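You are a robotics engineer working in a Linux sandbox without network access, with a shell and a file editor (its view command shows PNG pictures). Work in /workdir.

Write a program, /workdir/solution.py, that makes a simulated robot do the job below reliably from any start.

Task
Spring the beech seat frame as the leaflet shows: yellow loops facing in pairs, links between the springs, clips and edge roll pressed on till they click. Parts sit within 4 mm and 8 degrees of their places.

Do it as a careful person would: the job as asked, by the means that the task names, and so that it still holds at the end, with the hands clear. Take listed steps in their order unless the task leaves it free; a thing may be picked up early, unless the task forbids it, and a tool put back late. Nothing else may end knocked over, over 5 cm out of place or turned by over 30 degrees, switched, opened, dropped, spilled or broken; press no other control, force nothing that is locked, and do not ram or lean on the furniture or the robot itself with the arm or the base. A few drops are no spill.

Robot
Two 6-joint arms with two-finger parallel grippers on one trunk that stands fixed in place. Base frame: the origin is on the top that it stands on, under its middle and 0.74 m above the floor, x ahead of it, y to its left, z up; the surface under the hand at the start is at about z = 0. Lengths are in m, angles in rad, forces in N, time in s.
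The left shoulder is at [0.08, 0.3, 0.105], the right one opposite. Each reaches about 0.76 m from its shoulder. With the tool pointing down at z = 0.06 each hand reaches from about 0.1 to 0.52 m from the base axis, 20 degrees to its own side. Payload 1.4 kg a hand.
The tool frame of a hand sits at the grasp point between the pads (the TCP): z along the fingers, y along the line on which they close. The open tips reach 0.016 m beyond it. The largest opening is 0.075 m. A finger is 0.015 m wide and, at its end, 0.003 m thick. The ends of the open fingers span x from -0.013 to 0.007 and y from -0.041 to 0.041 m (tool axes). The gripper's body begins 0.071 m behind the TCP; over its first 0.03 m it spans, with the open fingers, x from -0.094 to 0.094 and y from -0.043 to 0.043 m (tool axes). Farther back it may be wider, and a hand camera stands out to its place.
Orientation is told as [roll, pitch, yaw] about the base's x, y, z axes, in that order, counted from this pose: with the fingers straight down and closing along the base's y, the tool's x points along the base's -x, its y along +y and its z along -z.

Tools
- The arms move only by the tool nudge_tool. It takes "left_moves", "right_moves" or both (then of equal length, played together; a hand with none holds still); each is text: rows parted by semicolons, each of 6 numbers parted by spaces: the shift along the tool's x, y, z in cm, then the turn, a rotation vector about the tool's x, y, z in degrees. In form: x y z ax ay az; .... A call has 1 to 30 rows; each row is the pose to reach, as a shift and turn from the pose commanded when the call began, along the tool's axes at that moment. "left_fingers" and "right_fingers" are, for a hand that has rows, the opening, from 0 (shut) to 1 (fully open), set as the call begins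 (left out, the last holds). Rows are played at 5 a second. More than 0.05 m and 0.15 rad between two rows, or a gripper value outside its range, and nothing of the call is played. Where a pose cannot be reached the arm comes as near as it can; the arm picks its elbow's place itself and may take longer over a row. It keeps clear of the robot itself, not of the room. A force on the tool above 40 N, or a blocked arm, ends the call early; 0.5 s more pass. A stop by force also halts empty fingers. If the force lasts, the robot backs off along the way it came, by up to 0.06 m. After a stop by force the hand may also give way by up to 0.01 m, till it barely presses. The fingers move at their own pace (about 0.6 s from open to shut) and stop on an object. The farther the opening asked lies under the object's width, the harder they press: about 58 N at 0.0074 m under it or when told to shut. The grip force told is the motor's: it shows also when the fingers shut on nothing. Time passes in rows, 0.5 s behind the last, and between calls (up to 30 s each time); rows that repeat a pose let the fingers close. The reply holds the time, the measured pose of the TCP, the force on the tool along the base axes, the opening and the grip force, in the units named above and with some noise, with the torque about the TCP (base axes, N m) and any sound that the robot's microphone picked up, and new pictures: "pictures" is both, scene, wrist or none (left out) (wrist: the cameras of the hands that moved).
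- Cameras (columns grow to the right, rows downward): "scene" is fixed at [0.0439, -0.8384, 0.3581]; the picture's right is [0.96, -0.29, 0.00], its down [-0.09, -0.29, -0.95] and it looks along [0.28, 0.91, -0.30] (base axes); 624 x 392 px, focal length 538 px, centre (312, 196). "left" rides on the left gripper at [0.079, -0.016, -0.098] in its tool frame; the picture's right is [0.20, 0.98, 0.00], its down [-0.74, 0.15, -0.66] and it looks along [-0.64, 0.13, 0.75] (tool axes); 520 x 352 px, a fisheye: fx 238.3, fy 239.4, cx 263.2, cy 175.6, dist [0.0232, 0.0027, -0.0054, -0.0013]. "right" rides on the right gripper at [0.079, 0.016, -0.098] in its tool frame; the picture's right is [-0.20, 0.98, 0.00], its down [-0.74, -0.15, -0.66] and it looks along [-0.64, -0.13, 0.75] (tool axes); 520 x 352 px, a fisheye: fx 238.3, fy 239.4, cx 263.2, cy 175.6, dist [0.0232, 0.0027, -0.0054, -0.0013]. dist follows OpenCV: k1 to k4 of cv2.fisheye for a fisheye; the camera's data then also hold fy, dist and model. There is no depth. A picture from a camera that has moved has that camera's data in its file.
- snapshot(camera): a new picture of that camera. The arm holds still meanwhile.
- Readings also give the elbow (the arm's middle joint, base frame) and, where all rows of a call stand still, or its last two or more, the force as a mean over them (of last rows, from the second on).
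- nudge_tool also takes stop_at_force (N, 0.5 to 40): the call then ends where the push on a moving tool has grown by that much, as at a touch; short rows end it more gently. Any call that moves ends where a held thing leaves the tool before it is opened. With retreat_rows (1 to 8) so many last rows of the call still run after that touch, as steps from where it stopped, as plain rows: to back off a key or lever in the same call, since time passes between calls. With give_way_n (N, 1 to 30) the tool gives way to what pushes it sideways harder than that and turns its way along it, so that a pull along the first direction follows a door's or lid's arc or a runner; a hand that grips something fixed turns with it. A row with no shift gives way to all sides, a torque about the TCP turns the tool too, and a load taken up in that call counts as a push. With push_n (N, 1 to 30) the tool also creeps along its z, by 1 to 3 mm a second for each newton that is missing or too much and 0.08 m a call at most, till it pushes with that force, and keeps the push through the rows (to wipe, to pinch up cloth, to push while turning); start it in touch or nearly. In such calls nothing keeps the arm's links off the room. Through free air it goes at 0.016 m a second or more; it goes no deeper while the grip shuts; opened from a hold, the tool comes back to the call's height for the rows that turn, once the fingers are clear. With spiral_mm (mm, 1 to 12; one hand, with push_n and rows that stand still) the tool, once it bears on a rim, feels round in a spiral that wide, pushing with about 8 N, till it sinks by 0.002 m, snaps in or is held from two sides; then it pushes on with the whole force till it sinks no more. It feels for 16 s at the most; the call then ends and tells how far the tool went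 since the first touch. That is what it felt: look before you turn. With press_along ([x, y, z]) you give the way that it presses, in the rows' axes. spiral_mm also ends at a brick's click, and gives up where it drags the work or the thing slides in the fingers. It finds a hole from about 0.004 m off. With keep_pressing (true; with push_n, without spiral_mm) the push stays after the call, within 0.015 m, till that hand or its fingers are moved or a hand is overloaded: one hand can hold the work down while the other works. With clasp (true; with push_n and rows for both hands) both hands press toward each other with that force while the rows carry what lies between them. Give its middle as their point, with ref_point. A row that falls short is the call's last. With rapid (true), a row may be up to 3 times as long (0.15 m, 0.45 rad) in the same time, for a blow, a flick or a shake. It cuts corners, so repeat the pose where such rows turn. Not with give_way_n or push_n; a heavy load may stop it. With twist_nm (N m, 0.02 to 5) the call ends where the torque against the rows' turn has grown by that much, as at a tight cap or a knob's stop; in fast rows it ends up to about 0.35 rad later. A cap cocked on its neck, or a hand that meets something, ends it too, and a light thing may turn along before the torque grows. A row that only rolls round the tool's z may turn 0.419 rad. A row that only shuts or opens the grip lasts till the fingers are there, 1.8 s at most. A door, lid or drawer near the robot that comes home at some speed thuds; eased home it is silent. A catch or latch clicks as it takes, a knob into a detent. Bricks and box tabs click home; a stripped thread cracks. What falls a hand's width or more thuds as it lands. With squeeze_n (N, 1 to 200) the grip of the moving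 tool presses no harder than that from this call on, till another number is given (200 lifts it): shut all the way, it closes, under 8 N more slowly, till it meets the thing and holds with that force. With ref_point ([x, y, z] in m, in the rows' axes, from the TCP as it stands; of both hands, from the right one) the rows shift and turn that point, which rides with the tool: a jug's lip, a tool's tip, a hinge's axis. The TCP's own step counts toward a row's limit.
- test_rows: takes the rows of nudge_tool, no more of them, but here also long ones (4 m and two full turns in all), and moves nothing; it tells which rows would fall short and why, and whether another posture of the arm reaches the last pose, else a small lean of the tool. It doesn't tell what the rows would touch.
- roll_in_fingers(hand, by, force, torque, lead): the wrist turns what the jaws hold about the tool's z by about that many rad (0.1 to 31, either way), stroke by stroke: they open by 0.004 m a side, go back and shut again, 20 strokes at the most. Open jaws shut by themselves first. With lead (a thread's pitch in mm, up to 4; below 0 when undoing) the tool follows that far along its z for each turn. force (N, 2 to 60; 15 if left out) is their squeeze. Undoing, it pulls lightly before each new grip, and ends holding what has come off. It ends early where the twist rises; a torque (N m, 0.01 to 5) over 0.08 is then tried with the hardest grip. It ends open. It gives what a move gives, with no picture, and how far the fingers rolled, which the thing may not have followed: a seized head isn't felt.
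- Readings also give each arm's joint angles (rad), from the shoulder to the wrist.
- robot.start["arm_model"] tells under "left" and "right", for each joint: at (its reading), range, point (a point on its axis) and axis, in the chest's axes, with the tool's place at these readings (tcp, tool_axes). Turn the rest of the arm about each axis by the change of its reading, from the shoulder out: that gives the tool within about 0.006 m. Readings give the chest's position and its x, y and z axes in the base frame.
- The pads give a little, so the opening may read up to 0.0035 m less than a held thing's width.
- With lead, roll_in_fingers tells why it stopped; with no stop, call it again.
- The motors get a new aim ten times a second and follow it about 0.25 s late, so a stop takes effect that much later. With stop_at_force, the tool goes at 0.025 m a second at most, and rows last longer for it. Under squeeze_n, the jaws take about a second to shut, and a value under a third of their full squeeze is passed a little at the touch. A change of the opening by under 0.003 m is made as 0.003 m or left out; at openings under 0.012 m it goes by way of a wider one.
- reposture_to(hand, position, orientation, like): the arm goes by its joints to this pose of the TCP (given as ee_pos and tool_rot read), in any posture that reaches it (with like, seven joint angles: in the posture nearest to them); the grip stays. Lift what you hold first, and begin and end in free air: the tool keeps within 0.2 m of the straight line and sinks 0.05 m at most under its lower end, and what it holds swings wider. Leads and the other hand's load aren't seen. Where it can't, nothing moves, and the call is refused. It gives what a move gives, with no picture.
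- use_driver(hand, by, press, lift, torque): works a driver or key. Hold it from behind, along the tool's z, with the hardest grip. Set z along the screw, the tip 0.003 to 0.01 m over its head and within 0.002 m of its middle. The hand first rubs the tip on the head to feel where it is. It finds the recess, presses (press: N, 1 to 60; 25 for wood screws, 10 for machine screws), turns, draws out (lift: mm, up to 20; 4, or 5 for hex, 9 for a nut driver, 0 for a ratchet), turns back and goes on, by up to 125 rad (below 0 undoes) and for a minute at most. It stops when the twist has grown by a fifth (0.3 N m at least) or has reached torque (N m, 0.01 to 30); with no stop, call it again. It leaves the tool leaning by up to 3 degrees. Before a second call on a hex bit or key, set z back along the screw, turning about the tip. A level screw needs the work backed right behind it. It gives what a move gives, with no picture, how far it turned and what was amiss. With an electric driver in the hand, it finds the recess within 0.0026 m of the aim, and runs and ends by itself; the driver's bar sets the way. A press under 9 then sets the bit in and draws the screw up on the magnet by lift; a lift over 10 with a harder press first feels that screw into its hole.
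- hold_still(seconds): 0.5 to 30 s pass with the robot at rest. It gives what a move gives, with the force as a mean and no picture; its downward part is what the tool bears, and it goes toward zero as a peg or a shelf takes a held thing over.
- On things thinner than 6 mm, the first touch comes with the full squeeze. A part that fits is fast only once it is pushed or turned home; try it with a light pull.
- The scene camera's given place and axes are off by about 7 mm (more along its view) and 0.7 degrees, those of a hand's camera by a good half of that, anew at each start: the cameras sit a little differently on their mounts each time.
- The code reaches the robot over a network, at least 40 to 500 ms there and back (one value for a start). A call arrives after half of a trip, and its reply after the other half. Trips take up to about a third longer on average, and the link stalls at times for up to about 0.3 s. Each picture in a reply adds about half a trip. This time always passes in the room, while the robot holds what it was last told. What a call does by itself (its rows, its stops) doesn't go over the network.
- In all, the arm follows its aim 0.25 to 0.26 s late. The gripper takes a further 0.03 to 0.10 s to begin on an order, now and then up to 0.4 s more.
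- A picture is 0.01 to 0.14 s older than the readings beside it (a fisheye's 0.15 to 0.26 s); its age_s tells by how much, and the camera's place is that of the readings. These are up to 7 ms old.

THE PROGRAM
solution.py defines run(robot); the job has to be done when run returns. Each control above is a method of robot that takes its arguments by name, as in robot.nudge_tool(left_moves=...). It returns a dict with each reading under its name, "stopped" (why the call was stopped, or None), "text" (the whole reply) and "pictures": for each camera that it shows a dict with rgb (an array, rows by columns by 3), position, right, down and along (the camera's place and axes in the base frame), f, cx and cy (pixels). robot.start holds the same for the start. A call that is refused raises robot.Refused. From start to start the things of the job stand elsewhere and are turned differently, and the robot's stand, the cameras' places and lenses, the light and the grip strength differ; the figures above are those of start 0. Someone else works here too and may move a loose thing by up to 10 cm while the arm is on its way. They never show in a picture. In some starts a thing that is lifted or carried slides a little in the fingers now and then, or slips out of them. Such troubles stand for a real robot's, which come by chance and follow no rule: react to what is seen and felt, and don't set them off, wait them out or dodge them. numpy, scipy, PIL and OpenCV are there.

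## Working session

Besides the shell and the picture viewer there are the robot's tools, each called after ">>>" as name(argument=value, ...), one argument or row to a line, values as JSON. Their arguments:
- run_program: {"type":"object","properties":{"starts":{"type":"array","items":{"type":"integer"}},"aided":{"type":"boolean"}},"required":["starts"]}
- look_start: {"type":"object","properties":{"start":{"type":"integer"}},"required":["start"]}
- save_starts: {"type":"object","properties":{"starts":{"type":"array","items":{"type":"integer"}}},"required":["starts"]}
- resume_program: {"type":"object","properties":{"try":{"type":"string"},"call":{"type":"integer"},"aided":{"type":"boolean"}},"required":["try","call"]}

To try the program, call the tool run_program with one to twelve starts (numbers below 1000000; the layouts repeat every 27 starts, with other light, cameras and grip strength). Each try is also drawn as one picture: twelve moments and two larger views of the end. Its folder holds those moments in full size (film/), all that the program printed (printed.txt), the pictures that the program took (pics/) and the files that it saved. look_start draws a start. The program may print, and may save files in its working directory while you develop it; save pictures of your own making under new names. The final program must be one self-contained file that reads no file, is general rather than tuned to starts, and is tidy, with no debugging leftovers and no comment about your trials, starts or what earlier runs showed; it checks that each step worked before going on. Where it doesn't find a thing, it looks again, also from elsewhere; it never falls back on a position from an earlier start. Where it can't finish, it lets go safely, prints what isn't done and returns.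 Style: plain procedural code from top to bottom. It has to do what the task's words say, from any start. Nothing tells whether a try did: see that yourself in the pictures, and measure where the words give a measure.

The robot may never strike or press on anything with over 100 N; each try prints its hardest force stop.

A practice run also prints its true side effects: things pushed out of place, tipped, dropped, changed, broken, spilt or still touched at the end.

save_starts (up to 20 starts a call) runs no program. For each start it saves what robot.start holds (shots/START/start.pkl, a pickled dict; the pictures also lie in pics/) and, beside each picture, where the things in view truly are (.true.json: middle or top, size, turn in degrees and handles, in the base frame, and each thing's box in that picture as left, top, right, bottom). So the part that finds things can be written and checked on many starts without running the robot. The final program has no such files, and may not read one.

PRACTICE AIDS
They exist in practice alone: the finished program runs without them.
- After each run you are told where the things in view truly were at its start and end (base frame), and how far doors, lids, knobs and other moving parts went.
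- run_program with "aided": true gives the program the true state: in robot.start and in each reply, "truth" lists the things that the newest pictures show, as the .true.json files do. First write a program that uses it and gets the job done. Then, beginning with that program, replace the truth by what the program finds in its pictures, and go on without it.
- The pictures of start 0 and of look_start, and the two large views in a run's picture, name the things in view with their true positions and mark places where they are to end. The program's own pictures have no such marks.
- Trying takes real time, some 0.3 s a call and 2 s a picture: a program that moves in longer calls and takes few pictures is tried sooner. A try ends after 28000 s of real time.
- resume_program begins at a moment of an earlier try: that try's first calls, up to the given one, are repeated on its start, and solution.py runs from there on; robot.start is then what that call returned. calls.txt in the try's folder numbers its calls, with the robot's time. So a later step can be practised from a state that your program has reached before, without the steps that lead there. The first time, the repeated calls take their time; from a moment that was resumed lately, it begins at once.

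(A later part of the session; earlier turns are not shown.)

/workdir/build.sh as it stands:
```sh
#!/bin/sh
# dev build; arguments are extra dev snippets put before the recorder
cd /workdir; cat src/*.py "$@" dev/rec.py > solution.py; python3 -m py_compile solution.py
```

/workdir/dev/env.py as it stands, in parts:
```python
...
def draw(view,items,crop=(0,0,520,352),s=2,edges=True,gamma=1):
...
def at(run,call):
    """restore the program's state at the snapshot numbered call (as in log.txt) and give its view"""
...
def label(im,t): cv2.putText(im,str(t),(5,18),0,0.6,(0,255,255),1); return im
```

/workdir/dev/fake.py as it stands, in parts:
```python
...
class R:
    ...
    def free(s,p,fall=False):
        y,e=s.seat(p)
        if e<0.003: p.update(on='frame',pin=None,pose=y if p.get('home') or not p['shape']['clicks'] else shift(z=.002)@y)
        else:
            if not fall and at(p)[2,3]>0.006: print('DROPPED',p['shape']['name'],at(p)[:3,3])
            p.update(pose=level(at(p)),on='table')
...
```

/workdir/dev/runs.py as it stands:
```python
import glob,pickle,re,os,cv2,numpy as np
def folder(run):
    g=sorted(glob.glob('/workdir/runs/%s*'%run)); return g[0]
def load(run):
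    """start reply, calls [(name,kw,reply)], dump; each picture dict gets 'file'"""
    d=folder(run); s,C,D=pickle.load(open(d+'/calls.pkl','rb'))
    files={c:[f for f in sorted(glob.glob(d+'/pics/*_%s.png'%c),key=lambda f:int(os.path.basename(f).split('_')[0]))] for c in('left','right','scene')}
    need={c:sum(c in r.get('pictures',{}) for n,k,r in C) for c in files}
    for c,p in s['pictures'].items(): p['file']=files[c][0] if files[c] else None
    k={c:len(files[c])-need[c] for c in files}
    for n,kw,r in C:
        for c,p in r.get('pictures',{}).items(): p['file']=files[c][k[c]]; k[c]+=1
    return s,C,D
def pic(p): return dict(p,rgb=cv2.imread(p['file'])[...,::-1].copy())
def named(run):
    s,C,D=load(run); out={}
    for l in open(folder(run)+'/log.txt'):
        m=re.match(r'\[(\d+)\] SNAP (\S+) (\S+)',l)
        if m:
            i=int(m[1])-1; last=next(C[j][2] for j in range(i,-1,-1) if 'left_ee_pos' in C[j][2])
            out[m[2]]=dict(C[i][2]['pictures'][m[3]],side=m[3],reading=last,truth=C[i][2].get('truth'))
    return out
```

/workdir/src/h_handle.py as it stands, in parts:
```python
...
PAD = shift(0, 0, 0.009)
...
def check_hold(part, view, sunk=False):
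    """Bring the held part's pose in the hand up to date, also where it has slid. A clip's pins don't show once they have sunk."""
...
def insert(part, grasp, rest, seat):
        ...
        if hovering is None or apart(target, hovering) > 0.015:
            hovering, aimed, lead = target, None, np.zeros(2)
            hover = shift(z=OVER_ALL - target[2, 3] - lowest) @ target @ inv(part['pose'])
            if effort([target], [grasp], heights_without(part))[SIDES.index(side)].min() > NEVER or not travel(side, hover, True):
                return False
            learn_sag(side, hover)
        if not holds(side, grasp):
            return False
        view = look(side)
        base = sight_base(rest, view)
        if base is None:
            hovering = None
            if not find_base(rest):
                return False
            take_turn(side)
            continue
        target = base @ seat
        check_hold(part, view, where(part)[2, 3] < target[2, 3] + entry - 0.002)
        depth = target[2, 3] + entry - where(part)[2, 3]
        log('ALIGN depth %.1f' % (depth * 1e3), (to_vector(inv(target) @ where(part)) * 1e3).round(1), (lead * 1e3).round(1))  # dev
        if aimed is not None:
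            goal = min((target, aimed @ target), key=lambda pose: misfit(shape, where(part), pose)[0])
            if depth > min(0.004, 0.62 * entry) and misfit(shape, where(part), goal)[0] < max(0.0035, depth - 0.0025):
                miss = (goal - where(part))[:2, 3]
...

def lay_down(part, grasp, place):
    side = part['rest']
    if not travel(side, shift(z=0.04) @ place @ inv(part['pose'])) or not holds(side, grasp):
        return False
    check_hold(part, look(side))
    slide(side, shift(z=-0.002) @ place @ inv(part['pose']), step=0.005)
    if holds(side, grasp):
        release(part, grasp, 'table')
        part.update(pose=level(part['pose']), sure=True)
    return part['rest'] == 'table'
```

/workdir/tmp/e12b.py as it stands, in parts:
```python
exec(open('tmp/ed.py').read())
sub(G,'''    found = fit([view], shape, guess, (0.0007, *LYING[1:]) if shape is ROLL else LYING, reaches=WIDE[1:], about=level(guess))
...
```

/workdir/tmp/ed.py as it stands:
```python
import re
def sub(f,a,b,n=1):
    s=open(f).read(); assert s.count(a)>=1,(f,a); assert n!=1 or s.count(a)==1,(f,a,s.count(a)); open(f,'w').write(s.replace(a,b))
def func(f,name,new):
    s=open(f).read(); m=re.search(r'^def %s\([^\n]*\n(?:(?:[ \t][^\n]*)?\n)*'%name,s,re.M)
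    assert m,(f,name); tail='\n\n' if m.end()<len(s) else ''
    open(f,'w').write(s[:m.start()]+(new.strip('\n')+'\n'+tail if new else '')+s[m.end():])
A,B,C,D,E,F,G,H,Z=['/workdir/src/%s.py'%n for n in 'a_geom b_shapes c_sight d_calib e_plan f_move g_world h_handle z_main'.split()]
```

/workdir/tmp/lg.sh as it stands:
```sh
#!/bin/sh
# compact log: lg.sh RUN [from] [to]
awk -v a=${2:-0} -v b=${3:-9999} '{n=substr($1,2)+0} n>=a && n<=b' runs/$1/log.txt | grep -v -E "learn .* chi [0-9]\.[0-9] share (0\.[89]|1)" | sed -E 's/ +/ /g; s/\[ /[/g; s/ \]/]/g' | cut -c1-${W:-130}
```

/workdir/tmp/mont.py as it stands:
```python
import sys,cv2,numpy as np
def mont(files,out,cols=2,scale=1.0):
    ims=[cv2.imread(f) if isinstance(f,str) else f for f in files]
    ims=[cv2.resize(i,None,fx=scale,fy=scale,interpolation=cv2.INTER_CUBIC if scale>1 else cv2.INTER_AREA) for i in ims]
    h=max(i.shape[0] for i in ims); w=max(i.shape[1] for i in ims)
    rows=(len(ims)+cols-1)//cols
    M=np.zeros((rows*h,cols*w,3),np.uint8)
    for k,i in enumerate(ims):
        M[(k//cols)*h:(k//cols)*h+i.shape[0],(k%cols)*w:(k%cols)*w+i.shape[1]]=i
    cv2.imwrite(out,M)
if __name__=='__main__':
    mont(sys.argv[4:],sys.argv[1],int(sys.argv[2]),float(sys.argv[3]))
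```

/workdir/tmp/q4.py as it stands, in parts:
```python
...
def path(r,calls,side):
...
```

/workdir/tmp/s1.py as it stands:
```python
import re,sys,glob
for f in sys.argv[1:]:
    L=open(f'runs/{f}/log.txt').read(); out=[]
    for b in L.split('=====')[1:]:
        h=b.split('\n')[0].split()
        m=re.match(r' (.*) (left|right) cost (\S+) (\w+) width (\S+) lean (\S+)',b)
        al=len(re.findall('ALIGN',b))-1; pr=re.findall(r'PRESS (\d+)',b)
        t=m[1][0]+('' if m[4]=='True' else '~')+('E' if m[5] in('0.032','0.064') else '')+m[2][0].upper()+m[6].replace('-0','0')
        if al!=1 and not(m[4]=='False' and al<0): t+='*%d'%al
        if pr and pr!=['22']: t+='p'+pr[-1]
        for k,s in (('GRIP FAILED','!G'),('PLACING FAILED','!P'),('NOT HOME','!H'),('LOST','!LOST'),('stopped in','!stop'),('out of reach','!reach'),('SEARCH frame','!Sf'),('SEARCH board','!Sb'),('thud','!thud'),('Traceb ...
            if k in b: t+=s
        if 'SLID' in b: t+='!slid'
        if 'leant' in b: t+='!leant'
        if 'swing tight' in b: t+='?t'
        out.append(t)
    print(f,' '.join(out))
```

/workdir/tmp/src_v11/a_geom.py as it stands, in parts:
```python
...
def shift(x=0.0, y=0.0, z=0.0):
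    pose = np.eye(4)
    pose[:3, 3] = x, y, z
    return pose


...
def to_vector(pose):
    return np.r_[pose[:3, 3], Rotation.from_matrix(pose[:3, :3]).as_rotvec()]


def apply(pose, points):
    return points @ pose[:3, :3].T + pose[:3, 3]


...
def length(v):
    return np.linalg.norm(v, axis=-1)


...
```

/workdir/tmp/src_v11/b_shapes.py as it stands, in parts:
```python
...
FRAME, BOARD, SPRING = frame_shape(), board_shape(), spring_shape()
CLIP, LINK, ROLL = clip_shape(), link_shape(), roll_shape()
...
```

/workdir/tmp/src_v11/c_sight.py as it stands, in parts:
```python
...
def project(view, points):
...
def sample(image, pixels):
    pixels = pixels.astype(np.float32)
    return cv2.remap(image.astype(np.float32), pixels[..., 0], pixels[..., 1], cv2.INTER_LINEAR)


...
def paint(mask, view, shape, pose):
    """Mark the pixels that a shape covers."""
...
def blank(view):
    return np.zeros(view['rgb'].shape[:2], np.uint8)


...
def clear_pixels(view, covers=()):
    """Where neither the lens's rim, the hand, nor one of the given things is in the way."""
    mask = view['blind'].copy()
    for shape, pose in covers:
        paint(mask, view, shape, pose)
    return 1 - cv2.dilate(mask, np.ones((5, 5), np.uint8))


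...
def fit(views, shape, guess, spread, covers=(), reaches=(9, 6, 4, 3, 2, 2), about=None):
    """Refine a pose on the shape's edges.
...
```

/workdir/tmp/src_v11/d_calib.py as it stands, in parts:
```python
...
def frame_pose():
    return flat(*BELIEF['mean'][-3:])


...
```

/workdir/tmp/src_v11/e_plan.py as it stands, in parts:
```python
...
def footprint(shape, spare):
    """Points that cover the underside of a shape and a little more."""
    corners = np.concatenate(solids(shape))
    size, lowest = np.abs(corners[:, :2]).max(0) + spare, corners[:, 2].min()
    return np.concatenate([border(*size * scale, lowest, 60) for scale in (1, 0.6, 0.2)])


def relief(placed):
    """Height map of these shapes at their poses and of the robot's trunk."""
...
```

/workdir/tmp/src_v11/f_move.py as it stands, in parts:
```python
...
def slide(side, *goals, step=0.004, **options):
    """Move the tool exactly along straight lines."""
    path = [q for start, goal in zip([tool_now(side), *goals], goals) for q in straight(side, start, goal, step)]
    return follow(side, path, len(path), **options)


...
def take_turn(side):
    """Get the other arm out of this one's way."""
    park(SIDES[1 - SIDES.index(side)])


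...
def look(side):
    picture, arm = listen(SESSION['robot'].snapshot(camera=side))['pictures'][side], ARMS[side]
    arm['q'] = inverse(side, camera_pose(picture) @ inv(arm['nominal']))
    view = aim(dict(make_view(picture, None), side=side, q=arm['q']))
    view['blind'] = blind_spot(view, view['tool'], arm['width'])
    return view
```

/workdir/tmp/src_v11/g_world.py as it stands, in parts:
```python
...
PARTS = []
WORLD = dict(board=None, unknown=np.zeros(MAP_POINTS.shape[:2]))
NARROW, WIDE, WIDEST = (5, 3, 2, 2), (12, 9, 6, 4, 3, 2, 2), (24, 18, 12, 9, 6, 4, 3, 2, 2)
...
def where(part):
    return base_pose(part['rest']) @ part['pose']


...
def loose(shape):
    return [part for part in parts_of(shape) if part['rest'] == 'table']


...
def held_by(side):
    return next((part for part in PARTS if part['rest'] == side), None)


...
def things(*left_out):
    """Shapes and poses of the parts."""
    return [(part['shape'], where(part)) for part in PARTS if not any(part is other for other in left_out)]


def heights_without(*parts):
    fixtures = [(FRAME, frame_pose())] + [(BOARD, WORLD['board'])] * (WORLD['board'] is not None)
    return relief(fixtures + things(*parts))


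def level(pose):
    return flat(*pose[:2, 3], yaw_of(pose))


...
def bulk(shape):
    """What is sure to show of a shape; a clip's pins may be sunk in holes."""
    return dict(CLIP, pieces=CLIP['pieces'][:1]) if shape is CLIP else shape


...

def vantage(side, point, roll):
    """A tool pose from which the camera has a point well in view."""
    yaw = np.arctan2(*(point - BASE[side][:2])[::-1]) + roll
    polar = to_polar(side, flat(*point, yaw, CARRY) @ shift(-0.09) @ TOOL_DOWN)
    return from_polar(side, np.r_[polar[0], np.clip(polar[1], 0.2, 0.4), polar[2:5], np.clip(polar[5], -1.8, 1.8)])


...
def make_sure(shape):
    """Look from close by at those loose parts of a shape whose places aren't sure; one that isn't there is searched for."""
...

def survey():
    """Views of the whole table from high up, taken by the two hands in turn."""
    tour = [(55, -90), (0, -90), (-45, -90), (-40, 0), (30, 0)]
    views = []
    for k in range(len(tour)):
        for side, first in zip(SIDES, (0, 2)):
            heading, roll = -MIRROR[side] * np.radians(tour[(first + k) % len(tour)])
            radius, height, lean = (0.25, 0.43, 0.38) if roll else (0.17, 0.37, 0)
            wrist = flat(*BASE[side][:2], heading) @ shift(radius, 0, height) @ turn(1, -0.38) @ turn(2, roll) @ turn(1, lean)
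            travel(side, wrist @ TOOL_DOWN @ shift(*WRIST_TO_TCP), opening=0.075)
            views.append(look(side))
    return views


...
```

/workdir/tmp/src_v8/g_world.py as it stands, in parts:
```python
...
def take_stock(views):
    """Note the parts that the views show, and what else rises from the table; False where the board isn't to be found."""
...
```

```bash
cd /workdir; python3 tmp/s1.py $(ls runs | grep ^048); W=150 sh tmp/lg.sh 048_start175 330 560 | grep -v -E "swing|RSS" | head -150
```

```text
048_start168 sL0 sL0 sL-5 sL10?t c~R-5*3 cL-25?t cEL20!reach cEL0 cL15 cL10 cL10 cL5 cL5?t lR35 lL10?t l~R25?t lL10?t l~R5?t lL10?t eL-5
048_start169 sL0 sL0 s~L45 sL0 sL15*2?t cEL25?t cER20*3?t cEL15?t cEL15 cL10*2 cL0 cL10 cL10?t lR40 lL15?t l~ER30?t lL-5?t l~R5?t lL5?t eL5
048_start170 sL5 sL0 s~L0 sL5 s~L10 sL15 c~R0 cL5 cER30 cR-30 cER-10 cR15*2 cER-5*2 cR0 cR0 lR20*-1!G lR20 lR10 lR15 lR10 eR0p29
048_start171 sR25?t sR-15 sR-15 sL20 cR20 cR15 cR15 cR15 cR0 cR0 cR0 cR0 lR15 lR0 lR30 lR15 eR-20*4p29
048_start172 sL0 sL0 sL35 sL5?t cER30 cEL30?t cEL25 cL-10*2 cR25?t cL-5?t cL15*2 cL10?t lR45 lL-5?t l~ER30?t lL15?t l~R10?t lL-5?t eL10
048_start173 s~L0 sL10 sL-10 sL10 sL0 cER35 cR25 cER15 cR-15*3 cR15 cR10 cR0 cR0*2 lR20 lR10 lER20 lR30 eR25
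048_start174 sL0 sL0 s~L25 sL0 sL0?t cEL30?t cEL0 cL25!reach cL20 cR-5?t cL15?t cL15 cR10?t lL25*-1!G?t lL30 lR25?t lR40?t lR30!H lL0?t eR15p29?t
048_start175 sL5 sL0 s~L15 sL10 sL-5 c~R15 cL15 c~R15 cL25*2 c~R15 cL15 c~R15 cL5*2 cEL30 cER25*2 cR20 cR15*2 l~R35 lL-5 lR30 l~R-15 lL10*-1!G lR35 lL10*-1!G lL10*-1!G lL10*-1!G lL10*-1!G lL10*-1!G lL10*-1!G lL10*-1!G lL10*-1!G lL10*-1!CRASH
048_start176 sL15 sL5 s~L-30 sL20 sL10 c~R0 cL20*3 c~R0 cL20 cR35 cER25*2 cR25*2 cR-10*2 cR10*3 cR0 lR35 lR15 lER30*-1!G lER30 lR20*-1!G lR20 eR10p29
048_start177 sL0 sL0 s~L0 sL0 s~L15 sL0 c~ER0 cL0 cEL35 cL40 cL30*2 cER20 cR15*2 cR5 cR5*2 l~R5 lL15 lR-10 lR-25 lR25 eR5p29
048_start178 sL10 sL0 sL10 sL10 c~R5 cL15*2 c~R5 cL25*3 c~R5*2 cL20 cR35*2!stop cEL30*3 cR-15 cR15 cR5 l~R15 lL-5*2 lR25 lR40 lR30*-1!G lR35 eR15
048_start179 s~L10 sL10 sL0 sL20 sL5?t cEL20?t cEL15 cR20?t cL0?t cL-5 cR10?t cL0?t cL0?t l~R0 lL10?t lL20 l~R0?t lL10?t lER40!H?t lL5?t eL10p29
[330] track link 0.99 85 4
[330] tumbled? -0.59
[332] GRIP link right off [2.1 0.9 2.2 -8.5 4.4 -1.3] width 0.0166
[335] held (0.93, 50, [-1.0, 0.4, 0.1, 0.7, -4.1, 3.6])
[338] ===== link left cost 0.0 True width 0.018 lean -5 at [0. -0.] [0.191 0.049 0.981] [-0.062 0.] 
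[344] track link 1.0 93 2
[344] tumbled? -0.09
[346] GRIP link left off [0.1 -0.9 0.7 1.1 -2. -3.7] width 0.0169
[350] held (0.98, 51, [-0.6, 0.2, 0.2, -0.3, 13.6, 2.9])
[350] ALIGN depth -16.7 [-1.6 -0.1 25.5 1.5 -11.6 -8.1] [0. 0.]
[352] held (0.82, 45, [-0.5, 0.3, 0.3, -0.5, 8.5, 1.5])
[352] ALIGN depth 8.4 [-0.9 0.1 0.4 3.1 6.2 2.] [0. 0.]
[352] CENTRE [-0. -0.9 -0.4]
[355] relocate 0.87 83 [-0.4 0.5 -0.9 3.4 -7. -1.8]
[355] ===== link right cost 1.7 True width 0.018 lean 30 at [0. -0.] [0.432 -0.18 -1.481] [0.062 0.] 
[361] track link 0.86 74 0
[361] tumbled? -0.45
[363] GRIP link right off [1.1 2.4 2.1 -8.9 0.6 7.4] width 0.0166
[366] learn right chi 13.6 share 0.98 256
[366] held (0.96, 48, [-0.8, -0.0, 0.1, 2.4, -13.1, 1.8])
[366] ALIGN depth -15.3 [1.7 1.1 24.1 5.7 5.8 -4.3] [0. 0.]
[368] held (0.96, 49, [-0.7, 0.1, 0.0, 2.3, -14.3, 1.7])
[368] ALIGN depth 8.2 [1.1 0.2 0.6 6.5 3. 0.1] [0. 0.]
[368] CENTRE [-0.3 1.1 -0.6]
[371] relocate 0.86 72 [0.8 0.7 -1.4 -3.8 -14.6 -12.1]
[371] FIND frame
[377] relocate 0.92 24 [0.1 -0.8 -0.6 2.1 -4.2 6.4]
[377] relocate 0.95 41 [-0. -0.4 0.1 5.9 0.8 1.9]
[377] ===== link right cost 4.0 False width 0.018 lean -15 at [0. -0.] [0.57 -0.257 1.23] [0. 0.0245] 
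[380] track link 0.92 71 6
[380] tumbled? -0.12
[382] GRIP link right off [-0.6 0.1 0.7 2.9 1.3 -0.4] width 0.017
[386] held (0.96, 53, [1.2, -0.2, -0.5, -0.3, 1.1, -1.8])
[389] ===== link left cost 0.3 True width 0.018 lean 10 at [-0. 0.] [0.223 -0.027 -0.644] [0. 0.0245] 
[395] track link 0.46 42 3
[395] GRIP FAILED
[400] SEARCH link [0.223 -0.0266] False
[408] found link [0.217 -0.025 -0.91] 0.39
[413] SEARCH link [0.2167 -0.0254] False
[421] found link [0.218 -0.026 -0.909] 0.39
[426] SEARCH link [0.2178 -0.0257] False
[434] found link [0.218 -0.028 2.247] 0.42
[434] sure link [0.218 -0.028 2.247] 0 0.42 0.71
[434] ===== link right cost 2.9 True width 0.018 lean 35 at [0. -0.] [0.481 -0.314 1.554] [0. -0.0245] 
[437] track link 0.98 80 4
[437] tumbled? -0.53
[439] GRIP link right off [-0.6 -0.6 -1.3 -1.3 -0.5 1.3] width 0.017
[443] held (0.86, 43, [-0.0, 0.2, 0.0, 0.1, -1.1, 1.5])
[443] ALIGN depth -10.8 [0.9 -0.5 19.6 -6.1 -7.1 -1.2] [0. 0.]
[445] held (0.9, 45, [0.0, 0.1, 0.1, -1.0, 5.1, 1.1])
[445] ALIGN depth 7.1 [1.7 1. 1.7 1.5 -4.8 -2.2] [0. 0.]
[445] CENTRE [-1.1 1.6 -1.7]
[446] CENTRE [-0.5 -2. 0.]
[447] CENTRE [-0.3 -0.6 0.5]
[450] relocate 0.95 79 [1.6 -0.1 -0.6 -11.8 -7.4 -4.2]
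[450] ===== link left cost 0.3 True width 0.018 lean 10 at [0. -0.] [0.218 -0.028 2.247] [0. 0.0245] 
[456] track link 0.39 32 8
[456] GRIP FAILED
[461] SEARCH link [0.2178 -0.0277] False
[469] found link [0.217 -0.026 2.228] 0.38
[474] SEARCH link [0.2172 -0.026] False
[482] found link [0.217 -0.027 2.242] 0.39
[487] SEARCH link [0.2166 -0.0266] False
[495] found link [0.217 -0.028 -0.898] 0.41
[500] SEARCH link [0.2172 -0.0277] False
[508] found link [0.221 -0.031 2.254] 0.35
[513] SEARCH link [0.2212 -0.0307] False
[521] found link [0.217 -0.026 2.235] 0.38
[526] SEARCH link [0.2166 -0.0263] False
[534] found link [0.219 -0.029 -0.89] 0.42
[534] sure link [0.219 -0.029 -0.89] 0 0.42 0.71
[534] ===== link left cost 0.3 True width 0.018 lean 10 at [-0. 0.] [0.219 -0.029 -0.89] [0. 0.0245] 
[536] track link 0.42 35 6
[536] GRIP FAILED
[541] SEARCH link [0.2186 -0.0287] False
[549] found link [0.218 -0.027 2.25] 0.41
[554] SEARCH link [0.2177 -0.0274] False
```

```bash
cd /workdir && cat tmp/z3.py; cat tmp/x6.py; grep -n -E "^(38[3-9]|39[0-9]) " runs/048_start175/calls.txt | cut -c1-140; W=200 sh tmp/lg.sh 048_start175 377 400
```

```text
exec(open('/workdir/dev/env.py').read())
log=lambda *a:None
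ims=[]
for a in sys.argv[1:]:
    run,cs=a.split(':')
    for c in cs.split(','):
        v=at(run,int(c)); ims.append(label(draw(v,[(p['shape'],where(p)) for p in PARTS if p['shape'] is LINK],s=1),v['call']))
mont(ims,'tmp/m.png',3,1)
exec(open('/workdir/dev/env.py').read())
# x6.py run x y [from to]: top-down crops of a place in all views that show it
log=lambda *a:None
run=sys.argv[1]; x,y=map(float,sys.argv[2:4]); lo,hi=map(int,sys.argv[4:6]) if len(sys.argv)>4 else (0,9999)
s,Cc,D=runs.load(run); ims=[]; R=float(os.environ.get('R',0.11))
g=np.linspace(-R,R,160); P=np.dstack([x-g[:,None]+0*g,y-g[None]+0*g[:,None],np.full((160,160),0.01)])
for i,_ in D['views']:
    if not lo<=i<=hi: continue
    v=at(run,i); px=project(v,P); ok=sample(1-v['blind'],px)
    if ok[40:120,40:120].mean()>0.8 and apart(v['camera'],shift(x,y))<0.4:
        ims.append(label(sample(v['rgb'],px).astype(np.uint8)[...,::-1].copy(),'%d%s'%(i,v['side'][0])))
print(len(ims)); mont(ims[-48:],'tmp/m.png',8,1)
383:383 1071.0 s nudge_tool
384:384 1077.2 s nudge_tool
385:385 1083.1 s nudge_tool
386:386 1083.4 s snapshot
387:387 1088.1 s nudge_tool
388:388 1090.1 s nudge_tool
389:389 1092.2 s nudge_tool
390:390 1094.5 s nudge_tool
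391:391 1095.6 s reposture_to
392:392 1100.0 s nudge_tool
393:393 1104.2 s nudge_tool
394:394 1111.1 s nudge_tool
395:395 1111.4 s snapshot
396:396 1117.3 s nudge_tool
397:397 1124.0 s nudge_tool
398:398 1124.3 s snapshot
399:399 1130.7 s nudge_tool
[377] relocate 0.92 24 [0.1 -0.8 -0.6 2.1 -4.2 6.4]
[377] relocate 0.95 41 [-0. -0.4 0.1 5.9 0.8 1.9]
[377] ===== link right cost 4.0 False width 0.018 lean -15 at [0. -0.] [0.57 -0.257 1.23] [0. 0.0245] 
[378] swing 3
[380] track link 0.92 71 6
[380] tumbled? -0.12
[382] GRIP link right off [-0.6 0.1 0.7 2.9 1.3 -0.4] width 0.017
[386] held (0.96, 53, [1.2, -0.2, -0.5, -0.3, 1.1, -1.8])
[389] ===== link left cost 0.3 True width 0.018 lean 10 at [-0. 0.] [0.223 -0.027 -0.644] [0. 0.0245] 
[389] swing 4
[395] track link 0.46 42 3
[395] GRIP FAILED
[400] SEARCH link [0.223 -0.0266] False
[400] RSS ['236488', '129944']
```

```bash
cd /workdir && cat > tmp/z6.py <<'EOF'
exec(open('/workdir/dev/env.py').read())
# z6.py run:calls x y : zoomed raw crops round a place, with the known links drawn
log=lambda *a:None
ims=[]
run,cs=sys.argv[1].split(':'); x,y=map(float,sys.argv[2:4])
for c in cs.split(','):
    v=at(run,int(c)); u,w=project(v,np.array([x,y,0.01])).astype(int); u=int(np.clip(u,70,450)); w=int(np.clip(w,55,297))
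    crop=(u-70,w-55,u+70,w+55)
    ims.append(label(draw(v,[(p['shape'],where(p)) for p in PARTS if p['shape'] is LINK],crop=crop,s=3),'%d%s'%(v['call'],v['side'][0])))
mont(ims,'tmp/m.png',3,1)
EOF
python3 tmp/z6.py 048_start175:386,395,398,400,434,456 0.218 -0.027
```

```text
(no output)
```

View /workdir/tmp/m.png

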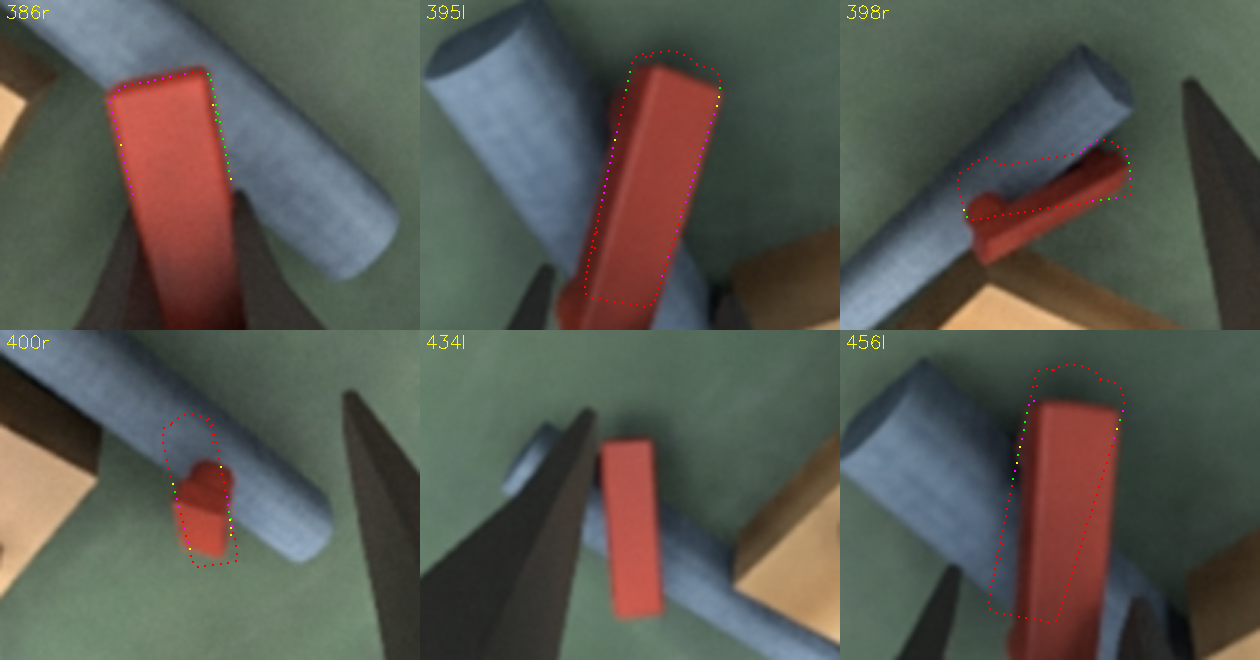

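```bash
cd /workdir && grep -E "edge roll" runs/048_start175/log.txt | head; grep -E "edge roll" runs/047_start148/log.txt | head -4; R=0.25 python3 tmp/x6.py 048_start175 0.25 -0.05 0 400; cat > tmp/z7.py <<'EOF'
exec(open('/workdir/dev/env.py').read())
log=lambda *a:None
run,cs=sys.argv[1].split(':'); ims=[]
for c in cs.split(','):
    v=at(run,int(c)); ims.append(label(draw(v,[(p['shape'],where(p)) for p in PARTS if p['shape'] is not CLIP],s=1),v['call']))
    print([(p['shape']['name'],to_vector(where(p))[[0,1,5]].round(3).tolist(),p['sure']) for p in PARTS if p['shape'] is ROLL])
mont(ims,'tmp/m2.png',3,1)
EOF
python3 tmp/z7.py 048_start175:335,386,398
```

```text
[37]   found edge roll [ 0.352 -0.077 -2.955] 0.94
[36]   found edge roll [ 0.354 -0.076 -2.961] 0.94
[442]   sure edge roll [ 0.356 -0.078  0.171] 2 0.89 0.99
[442] ===== edge roll left cost 0.5 True width 0.025 lean 15 at [ 0. -0.] [ 0.356 -0.078 -2.971] [ 0.    -0.146] 
[446] track edge roll 0.82 176 2
16
[('edge roll', [0.352, -0.077, -2.955], False)]
[('edge roll', [0.352, -0.077, -2.955], False)]
[('edge roll', [0.352, -0.077, -2.955], False)]
```

View /workdir/tmp/m.png

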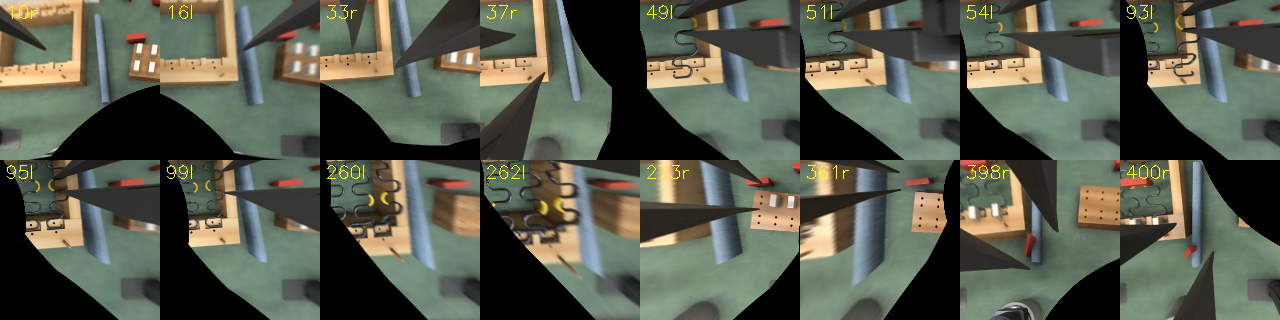

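View /workdir/tmp/m2.png

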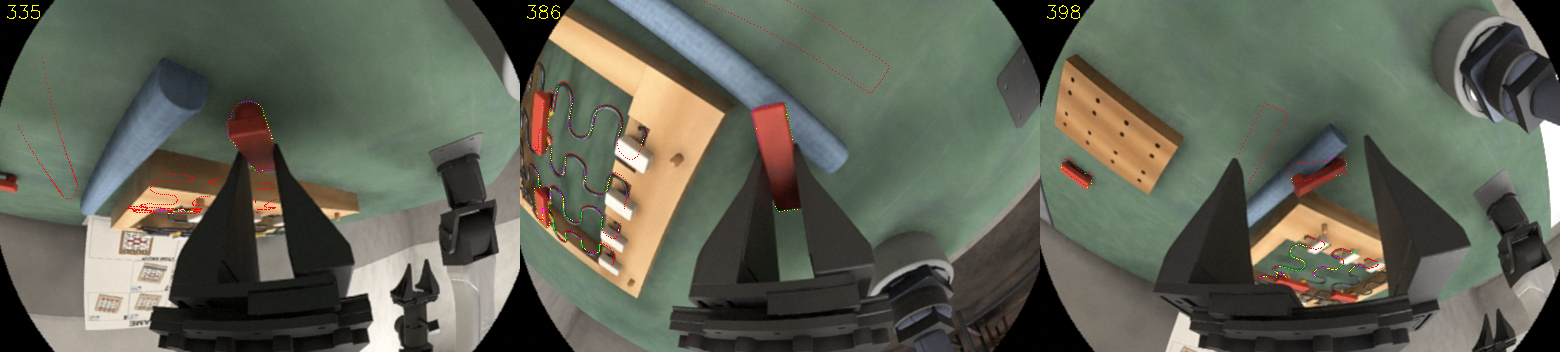

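```bash
cd /workdir && sed -n '/^def at/,/^def label/p' dev/env.py; cat > tmp/q2.py <<'EOF'
exec(open('/workdir/dev/env.py').read())
import re
log=lambda *a:None
out=[]
for r in sorted(os.listdir('runs')):
    if r[:3] not in sys.argv[1:] or not os.path.exists(f'runs/{r}/calls.pkl'): continue
    L=open(f'runs/{r}/log.txt').read().split('\n'); want=False
    for k,l in enumerate(L):
        if '=====' in l: want=' False ' in l and 'clip' not in l
        m=re.match(r'\[(\d+)\] held',l)
        if m and want:
            want=False; c=int(m[1]); v=at(r,c); part=held_by(v['side']); place=level(where(part))
            px=project(v,apply(place,footprint(part['shape'],0.01)*(1,1,0)))[None]
            clear=sample(clear_pixels(v,[(FRAME,frame_pose()),(BOARD,WORLD['board'])]+things()),px)
            bad=np.sum(clear*(1-sample(v['colours']['table'],px)))
            col=np.sum(clear*(sample(v['colours']['blue'],px)+sample(v['colours']['red'],px)))
            out.append((round(float(bad/(clear.sum()+10)),2),int(bad),int(clear.sum()),int(col),part['shape']['name'],r,c))
out.sort(reverse=True)
print(len(out),'min clear',sorted(o[2] for o in out)[:8])
for o in out[:14]: print(o)
EOF
python3 tmp/q2.py 044 045 046 047 048
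```

```text
def at(run,call):
    """restore the program's state at the snapshot numbered call (as in log.txt) and give its view"""
    if run not in _R: _R[run]=runs.load(run)
    s,C,D=_R[run]; i,(B,A,P,b)=[x for x in D['views'] if x[0]<=call][-1]
    import copy; B,A,P=copy.deepcopy((B,A,P))
    BELIEF.update(B); WORLD.update(board=b,unknown=D['unknown']); PARTS[:]=[dict(p,shape=SH[p['shape']]) for p in P]
    for h in SIDES: ARMS[h].update(A[h])
    side=C[i-1][1]['camera']; p=runs.pic(C[i-1][2]['pictures'][side])
    class R:
        def snapshot(s,camera): return dict(pictures={side:p})
    SESSION['robot']=R(); v=look(side); v['call']=i; return v
def label(im,t): cv2.putText(im,str(t),(5,18),0,0.6,(0,255,255),1); return im
112 min clear [9, 20, 29, 41, 57, 58, 64, 65]
(0.66, 44, 57, 42, 'link', '048_start175', 386)
(0.07, 4, 58, 0, 'link', '045_start112', 383)
(0.03, 4, 146, 0, 'link', '044_start5042', 331)
(0.02, 2, 87, 0, 'link', '048_start178', 313)
(0.02, 1, 81, 0, 'link', '044_start5042', 362)
(0.02, 1, 75, 0, 'link', '048_start177', 300)
(0.02, 0, 41, 0, 'link', '046_start154', 345)
(0.01, 2, 156, 0, 'link', '045_start109', 467)
(0.01, 1, 180, 0, 'spring', '046_start163', 83)
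(0.01, 1, 156, 0, 'spring', '045_start137', 80)
(0.01, 1, 154, 0, 'spring', '048_start177', 79)
(0.01, 1, 78, 0, 'link', '046_start150', 299)
(0.01, 1, 75, 0, 'link', '046_start159', 356)
(0.01, 1, 68, 0, 'link', '045_start109', 367)
```

```bash
cd /workdir && cat > tmp/e1.py <<'EOF'
exec(open('tmp/ed.py').read())
sub(G,"""def heights_without(*parts):
    fixtures = [(FRAME, frame_pose())] + [(BOARD, WORLD['board'])] * (WORLD['board'] is not None)
    return relief(fixtures + things(*parts))
""","""def fixtures():
    return [(FRAME, frame_pose())] + [(BOARD, WORLD['board'])] * (WORLD['board'] is not None)


def heights_without(*parts):
    return relief(fixtures() + things(*parts))
""")
sub(G,"""def vantage(side, point, roll):""","""def shows_bare(view, shape, pose):
    \"\"\"Whether a view shows nothing but the table where a shape is to be set down.\"\"\"
    pixels = project(view, apply(pose, footprint(shape, 0.01) * (1, 1, 0)))[None]
    clear = sample(clear_pixels(view, fixtures() + things()), pixels)
    return np.sum(clear * (1 - sample(view['colours']['table'], pixels))) < 0.12 * (clear.sum() + 10)


def vantage(side, point, roll):""")
sub(G,"""def survey():""","""def take_stock():
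    \"\"\"Look again at all loose parts, as one of them has been moved.\"\"\"
    for shape in (SPRING, LINK, ROLL):
        for part in loose(shape):
            part['sure'] = False
        make_sure(shape)


def survey():""")
sub(H,"""    check_hold(part, look(side))
    slide(side, shift(z=-0.002)""","""    view = look(side)
    check_hold(part, view)
    if not shows_bare(view, part['shape'], place):
        log('NOT BARE')  # dev
        take_stock()
        take_turn(side)
        return False
    slide(side, shift(z=-0.002)""")
sub(H,"""def lay_down(part, grasp, place):
""","""def lay_down(part, grasp, place):
    \"\"\"Set the held part down on the table; False where the place is no longer free.\"\"\"
""")
EOF
python3 tmp/e1.py && ./build.sh
n=$(grep -E "TEXT.*stop" runs/048_start178/log.txt | head -1 | sed -E 's/\[([0-9]+)\].*/\1/'); W=210 sh tmp/lg.sh 048_start178 $((n-14)) $((n+4)) | tail -22; for r in 048_start174 048_start179 047_start42; do echo "## $r"; grep -B9 "NOT HOME" runs/$r/log.txt | grep -v -E "RSS|learn" | sed -E 's/ +/ /g' | cut -c1-140; done
```

```text
[215] track board 0.91 497 1
[215] relocate 1.0 51 [0.2 0. 0.1 -0.1 5.3 -0.7]
[217] GRIP clip right off [-2.3 0.3 -0. 1.4 -2.3 -1.] width 0.0148
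[220] learn right chi 32.0 share 0.85 228
[220] held (0.59, 22, [0.8, -0.1, 0.2, -0.4, 14.0, -0.5])
[220] ALIGN depth -38.1 [-2.7 3.8 52.2 20.1 9.1 10.2] [0. 0.]
[222] learn right chi 12.0 share 0.97 170
[222] held (0.63, 24, [0.5, 0.0, 0.1, 0.1, 8.2, -0.6])
[222] ALIGN depth -0.4 [3.6 1.4 14.4 6.5 -21. 0.5] [0. 0.]
[224] held (0.88, 22, [0.8, 0.1, 0.1, -0.3, 8.6, 0.5])
[224] ALIGN depth 10.1 [-0.5 0.3 3.9 4.1 -0.7 0.8] [-2.2 -0.6]
[226] TEXT ['heard: snap', 'stops so far: 1', 'stopped in row 8 (right hand): the arm was blocked; the commanded pose is now the measured one'] stopped in row 8 (right hand): the arm was blocked; the commanded 
[227] TEXT ['stops so far: 1'] None
[228] TEXT ['stops so far: 1'] None
[229] TEXT ['stops so far: 1'] None
[229] ===== clip left cost 2.1 True width 0.032 lean 30 at [0. 0.] [0.255 -0.229 0.148] [-0.093 -0.1103] 
[230] TEXT ['stops so far: 1'] None
## 048_start174
[331] ALIGN depth -13.8 [-0.4 -0.3 22.6 -0.5 -6.9 -0.4] [0. 0.]
[333] held (0.86, 42, [0.3, -0.0, 0.1, 1.1, -0.9, 1.5])
[333] ALIGN depth 5.9 [-1.3 -0.2 2.9 5.1 -0.8 2. ] [0. 0.]
[333] CENTRE [ 0.4 -1.2 -2.9]
[334] CENTRE [-1.2 1.6 -1.5]
[335] CENTRE [0.9 0.1 0.1]
[338] relocate 0.94 82 [ 0.7 -2. -0.1 -11.8 -12.8 -2.1]
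[338] NOT HOME
## 048_start179
[371] held (0.52, 49, [0.3, 0.2, -0.2, -1.7, 0.5, 2.3]) (0.68, 63, [5.1, 0.6, -7.8, -6.1, -226.7, 2.9])
[371] ALIGN depth 4.1 [-2.2 0.4 4.7 -1.4 -1.2 3.5] [0. 0.]
[371] CENTRE [ 2.2 -0. -4.7]
[372] CENTRE [-1.8 -1.3 -0.3]
[373] CENTRE [-1.1 -0.6 0.1]
[374] CENTRE [-1.3 0.2 -3.4]
[378] NOT THERE link 0.32 101
[378] NOT HOME
## 047_start42
[347] held (0.93, 53, [-0.2, 0.1, -0.5, -1.5, -9.3, 2.6])
[347] ALIGN depth 7.4 [-0.4 -2.4 1.4 -1.8 -1.6 4.8] [0. 0.]
[347] CENTRE [ 0.2 2.4 -1.4]
[348] CENTRE [-0.6 -2.2 1.3]
[349] CENTRE [-1.2 -0.5 -0.9]
[350] CENTRE [-0.3 0.8 0.6]
[353] relocate 0.79 74 [-1.5 -1.8 -0.2 -3. -8.2 -7.6]
[353] NOT HOME
```

```bash
cd /workdir && W=150 sh tmp/lg.sh 048_start179 356 392 | grep -v -E "swing|RSS"; cat > tmp/z8.py <<'EOF'
exec(open('/workdir/dev/env.py').read())
log=lambda *a:None
ims=[]
for a in sys.argv[1:]:
  run,cs=a.split(':')
  for c in cs.split(','):
    v=at(run,int(c)); ims.append(label(draw(v,[(p['shape'],where(p)) for p in PARTS if p['shape'] is LINK and p['rest']!='table'],crop=(130,60,410,260),s=1.6),v['call']))
mont(ims,'tmp/m.png',3,1)
EOF
python3 tmp/z8.py 048_start179:369,371,378 046_start152:367,371,399
```

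```text
[357] relocate 0.97 84 [-0. 0.5 -0.4 -1.8 1. -2.4]
[357] ===== link right cost 4.3 True width 0.064 lean 40 at [-0. -0.] [0.557 -0.109 -1.164] [0. 0.0245] 
[363] track link 1.0 101 4
[363] tumbled? -0.47
[365] GRIP link right off [-0.8 -0.5 1.6 1.1 1.2 0.1] width 0.0629
[369] held (0.57, 54, [0.4, 0.1, 0.1, -0.7, -2.5, 0.1]) (0.68, 65, [5.4, 0.1, -1.9, -0.3, -269.7, -0.3])
[369] ALIGN depth -12.1 [-2.2 -1. 20.9 -9. 5.3 -5.1] [0. 0.]
[371] learn right chi 15.4 share 0.92 278
[371] held (0.52, 49, [0.3, 0.2, -0.2, -1.7, 0.5, 2.3]) (0.68, 63, [5.1, 0.6, -7.8, -6.1, -226.7, 2.9])
[371] ALIGN depth 4.1 [-2.2 0.4 4.7 -1.4 -1.2 3.5] [0. 0.]
[371] CENTRE [2.2 -0. -4.7]
[372] CENTRE [-1.8 -1.3 -0.3]
[373] CENTRE [-1.1 -0.6 0.1]
[374] CENTRE [-1.3 0.2 -3.4]
[378] NOT THERE link 0.32 101
[378] NOT HOME
[378] ===== link left cost 0.0 True width 0.018 lean 5 at [-0. 0.] [0.348 0.187 0.172] [0. 0.0245] 
[384] relocate 0.95 87 [-1.9 -1.5 -2.1 -8.4 17.8 -6.2]
[386] GRIP link left off [0.7 -0.4 0.8 -1.1 6.8 4.6] width 0.0168
[389] held (0.87, 47, [-0.1, -0.2, 0.3, 0.3, 9.7, -0.9])
[389] ALIGN depth -16.0 [0.3 0.8 24.8 0.2 8.6 4.1] [0. 0.]
[391] held (0.91, 50, [-0.2, -0.2, 0.4, 0.1, 9.4, 0.4])
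[391] ALIGN depth 7.3 [-1.1 -1.1 1.5 -2.1 -1.8 -0.4] [0. 0.]
[391] CENTRE [0.9 1.2 -1.5]
[392] CENTRE [0.6 -0. -1.1]
```

View /workdir/tmp/m.png

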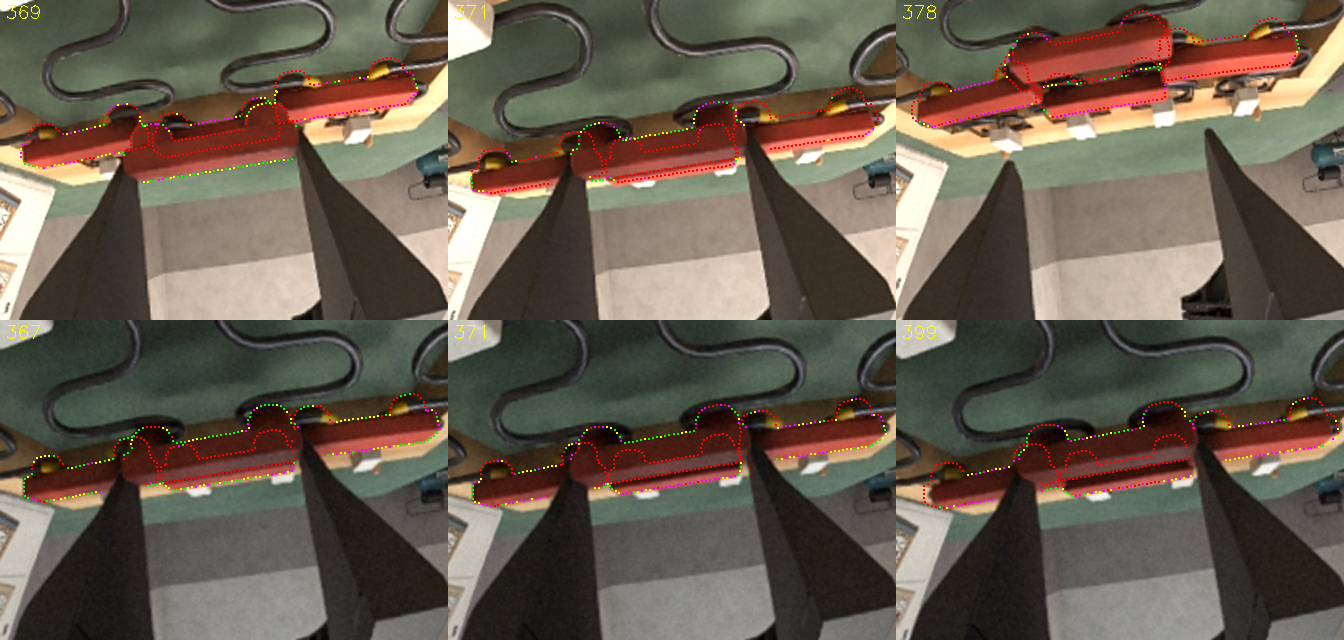

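```bash
cd /workdir && cat > tmp/q3.py <<'EOF'
exec(open('/workdir/dev/env.py').read())
import re
log=lambda *a:None
def fits(part,view,covers,sunk):
    shape, tool = bulk(part['shape']) if sunk else part['shape'], view['tool']
    tilt, guess = 0.05 if shape is SPRING else 0.008, tool @ part['gripped']
    firm = fit([view], shape, guess, (0.0015, 0.0005, 0.0007, tilt, 0.02, 0.008),covers, reaches=NARROW, about=tool @ PAD)
    slid = fit([view], shape, guess, (0.004, 0.0007, 0.004, 2 * tilt, 0.1, 0.015),covers, reaches=(16, *WIDE), about=tool @ PAD)
    return firm,slid, slid['share'] > max(firm['share'] + 0.2, 0.55) and slid['seen'] > firm['seen'] + 14
res={}
for r in sorted(os.listdir('runs')):
    if not any(r.startswith(a) for a in sys.argv[1:]): continue
    for l in open(f'runs/{r}/log.txt'):
        m=re.match(r'\[(\d+)\] ALIGN depth (\S+)',l)
        if m:
            c=int(m[1]); v=at(r,c); part=held_by(v['side']); n=part['shape']['name']
            cov=[t for t in things(part) if t[0] is part['shape']]
            if not (paint(blank(v),v,part['shape'],where(part))*(1-clear_pixels(dict(v,blind=blank(v)),cov))).any(): continue
            a=fits(part,v,(),float(m[2])>2); b=fits(part,v,cov,float(m[2])>2)
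            d=length((a[0]['pose']-b[0]['pose'])[:3,3])*1e3
            res.setdefault(n,[]).append((a[0]['share'],b[0]['share'],a[0]['seen'],b[0]['seen'],d))
            if a[2] or b[2] or a[0]['share']<0.45 or d>1.2: print(r,c,n,'old %.2f/%d %.2f/%d %s | new %.2f/%d %.2f/%d %s d %.1f'%(a[0]['share'],a[0]['seen'],a[1]['share'],a[1]['seen'],a[2],b[0]['share'],b[0]['seen'],b[1]['share'],b[1]['seen'],b[2],d))
for n,R in res.items(): print(n,len(R),np.mean(R,axis=0).round(2))
EOF
python3 tmp/q3.py 046_start152 046_start145 046_start167 048_start179 048_start176 048_start178 047_start152 047_start105
```

```text
046_start152 371 link old 0.38/36 0.68/65 True | new 0.66/31 0.77/34 False d 0.1
046_start152 374 link old 0.31/30 0.74/70 True | new 0.54/29 0.81/58 True d 0.1
046_start152 377 link old 0.37/36 0.62/61 True | new 0.66/31 0.79/37 False d 0.1
046_start152 380 link old 0.27/26 0.79/77 True | new 0.46/26 0.97/70 True d 0.2
046_start152 399 link old 0.37/35 0.46/44 False | new 0.61/30 0.64/30 False d 0.2
046_start167 120 spring old 0.55/95 0.86/152 True | new 0.76/103 0.86/126 False d 0.4
047_start152 373 link old 0.27/26 0.23/21 False | new 0.37/19 0.39/20 False d 0.1
047_start152 375 link old 0.31/30 0.41/37 False | new 0.48/23 0.57/26 False d 0.1
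spring 16 [  0.84   0.87 150.69 126.31   0.1 ]
clip 7 [ 0.82  0.85 40.57 27.43  0.11]
link 27 [ 0.63  0.81 43.81 37.41  0.12]
```

```bash
cd /workdir && W=170 sh tmp/lg.sh 046_start167 100 145 | grep -v -E "swing|RSS|learn"
```

```text
[100] held (0.14, 22, [-0.3, 0.2, -0.5, -0.9, 3.7, 0.1]) (0.91, 149, [-1.8, 0.1, 2.0, 161.2, 13.4, -36.1])
[100] SLID
[100] ALIGN depth -7.7 [-3.6 -1.9 12.2 113.1 0.1 0.7] [-2.7 1.7]
[102] held (0.88, 145, [-0.2, -0.0, 0.4, 14.2, 5.1, -6.2])
[102] ALIGN depth 2.5 [2.1 6.1 2. 19.9 8.1 1.4] [-3.7 4.]
[104] held (0.91, 150, [-0.1, 0.0, 0.4, 31.3, 5.5, -13.4])
[104] ALIGN depth 2.9 [1.6 1.9 1.6 16.6 6.4 -0.4] [-0.1 2.4]
[104] CENTRE [1.8 -1.8 -1.6]
[105] CENTRE [-1.6 -1.4 0.1]
[106] CENTRE [-1. -0.4 -0.3]
[107] CENTRE [-0.5 0.3 0.2]
[110] relocate 0.92 181 [0.8 0.9 -0.4 7.4 -8.1 0.2]
[110] ===== spring left cost 0.9 True width 0.0285 lean 10 at [-0. 0.] [0.515 0.466 0.178] [-0.031 0.] 
[115] track spring 0.98 196 4
[117] GRIP spring left off [-2.2 -0.2 -4.2 -2.4 -8.2 -2.] width 0.0278
[120] held (0.55, 95, [2.3, -0.3, 0.8, 71.5, -26.8, -1.9]) (0.86, 152, [3.1, -0.3, 0.7, 72.9, -38.7, -10.1])
[120] SLID
[120] ALIGN depth -23.8 [-1.1 -0.8 28.3 -67.9 -35. 0.7] [0. 0.]
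[122] held (0.87, 153, [-0.2, -0.0, 0.2, -0.6, -7.6, 0.1])
[122] ALIGN depth 4.4 [1.6 0.6 0.1 -0.2 -7.8 -1.6] [0. 0.]
[122] CENTRE [0.5 -1.6 -0.1]
[123] CENTRE [0. 0.1 -0.3]
[126] relocate 0.97 194 [0.8 -0. -0.7 2.3 -18.2 -0.5]
[126] FIND frame
[130] relocate 0.99 99 [0. 1.3 -0.2 1.7 -0.6 6.1]
[130] relocate 0.88 112 [-0.4 0.3 -0.5 0.5 6.7 1.4]
[130] relocate 0.88 152 [0.1 0. -0.2 -2. 4.1 -0.1]
[130] relocate 0.88 177 [-0.1 0.7 -0.8 -8.6 10.1 -6.4]
[130] FIND board
[133] track board 0.9 467 1
[133] relocate 0.97 30 [-0. 0. -0. -0.3 0.4 0.4]
[133] relocate 0.91 32 [0. 0. -0. -0. 1. 1.3]
[133] relocate 1.0 40 [0.1 -0. -0. 0. -0.6 -0.9]
[133] relocate 1.0 43 [-0. -0.1 0.1 0.4 0.2 -0.]
[133] relocate 0.79 15 [0. 0. -0. -0.2 0.2 0.2]
[133] relocate 0.76 13 [0.2 -0. 0. 0. 0.5 0.2]
[133] relocate 0.83 25 [0.1 0.2 -0.1 -0.4 0.5 0.5]
[133] relocate 0.9 38 [0.3 -0. 0.1 0.5 0.5 0.3]
[133] ===== clip left cost 2.6 True width 0.016 lean 35 at [0. -0.] [0.245 -0.234 2.467] [-0.093 0.1103] 
[137] track board 0.8 516 1
[137] relocate 1.0 47 [-0.1 0. 0. 0.3 -3.9 0.4]
[139] GRIP clip left off [4.6 -0. 3.8 -3.2 5.9 7.6] width 0.0148
[142] held (0.26, 11, [0.7, 0.2, -0.0, -0.7, 3.1, 1.5])
[142] ALIGN depth -34.4 [2.2 0.1 48.4 -5.7 0.8 0.2] [0. 0.]
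[144] held (0.76, 25, [0.6, 0.2, 0.0, -0.4, 3.9, 1.0])
[144] ALIGN depth 6.8 [0.8 0.9 7.2 2.3 -2.9 0.4] [0. 0.]
```

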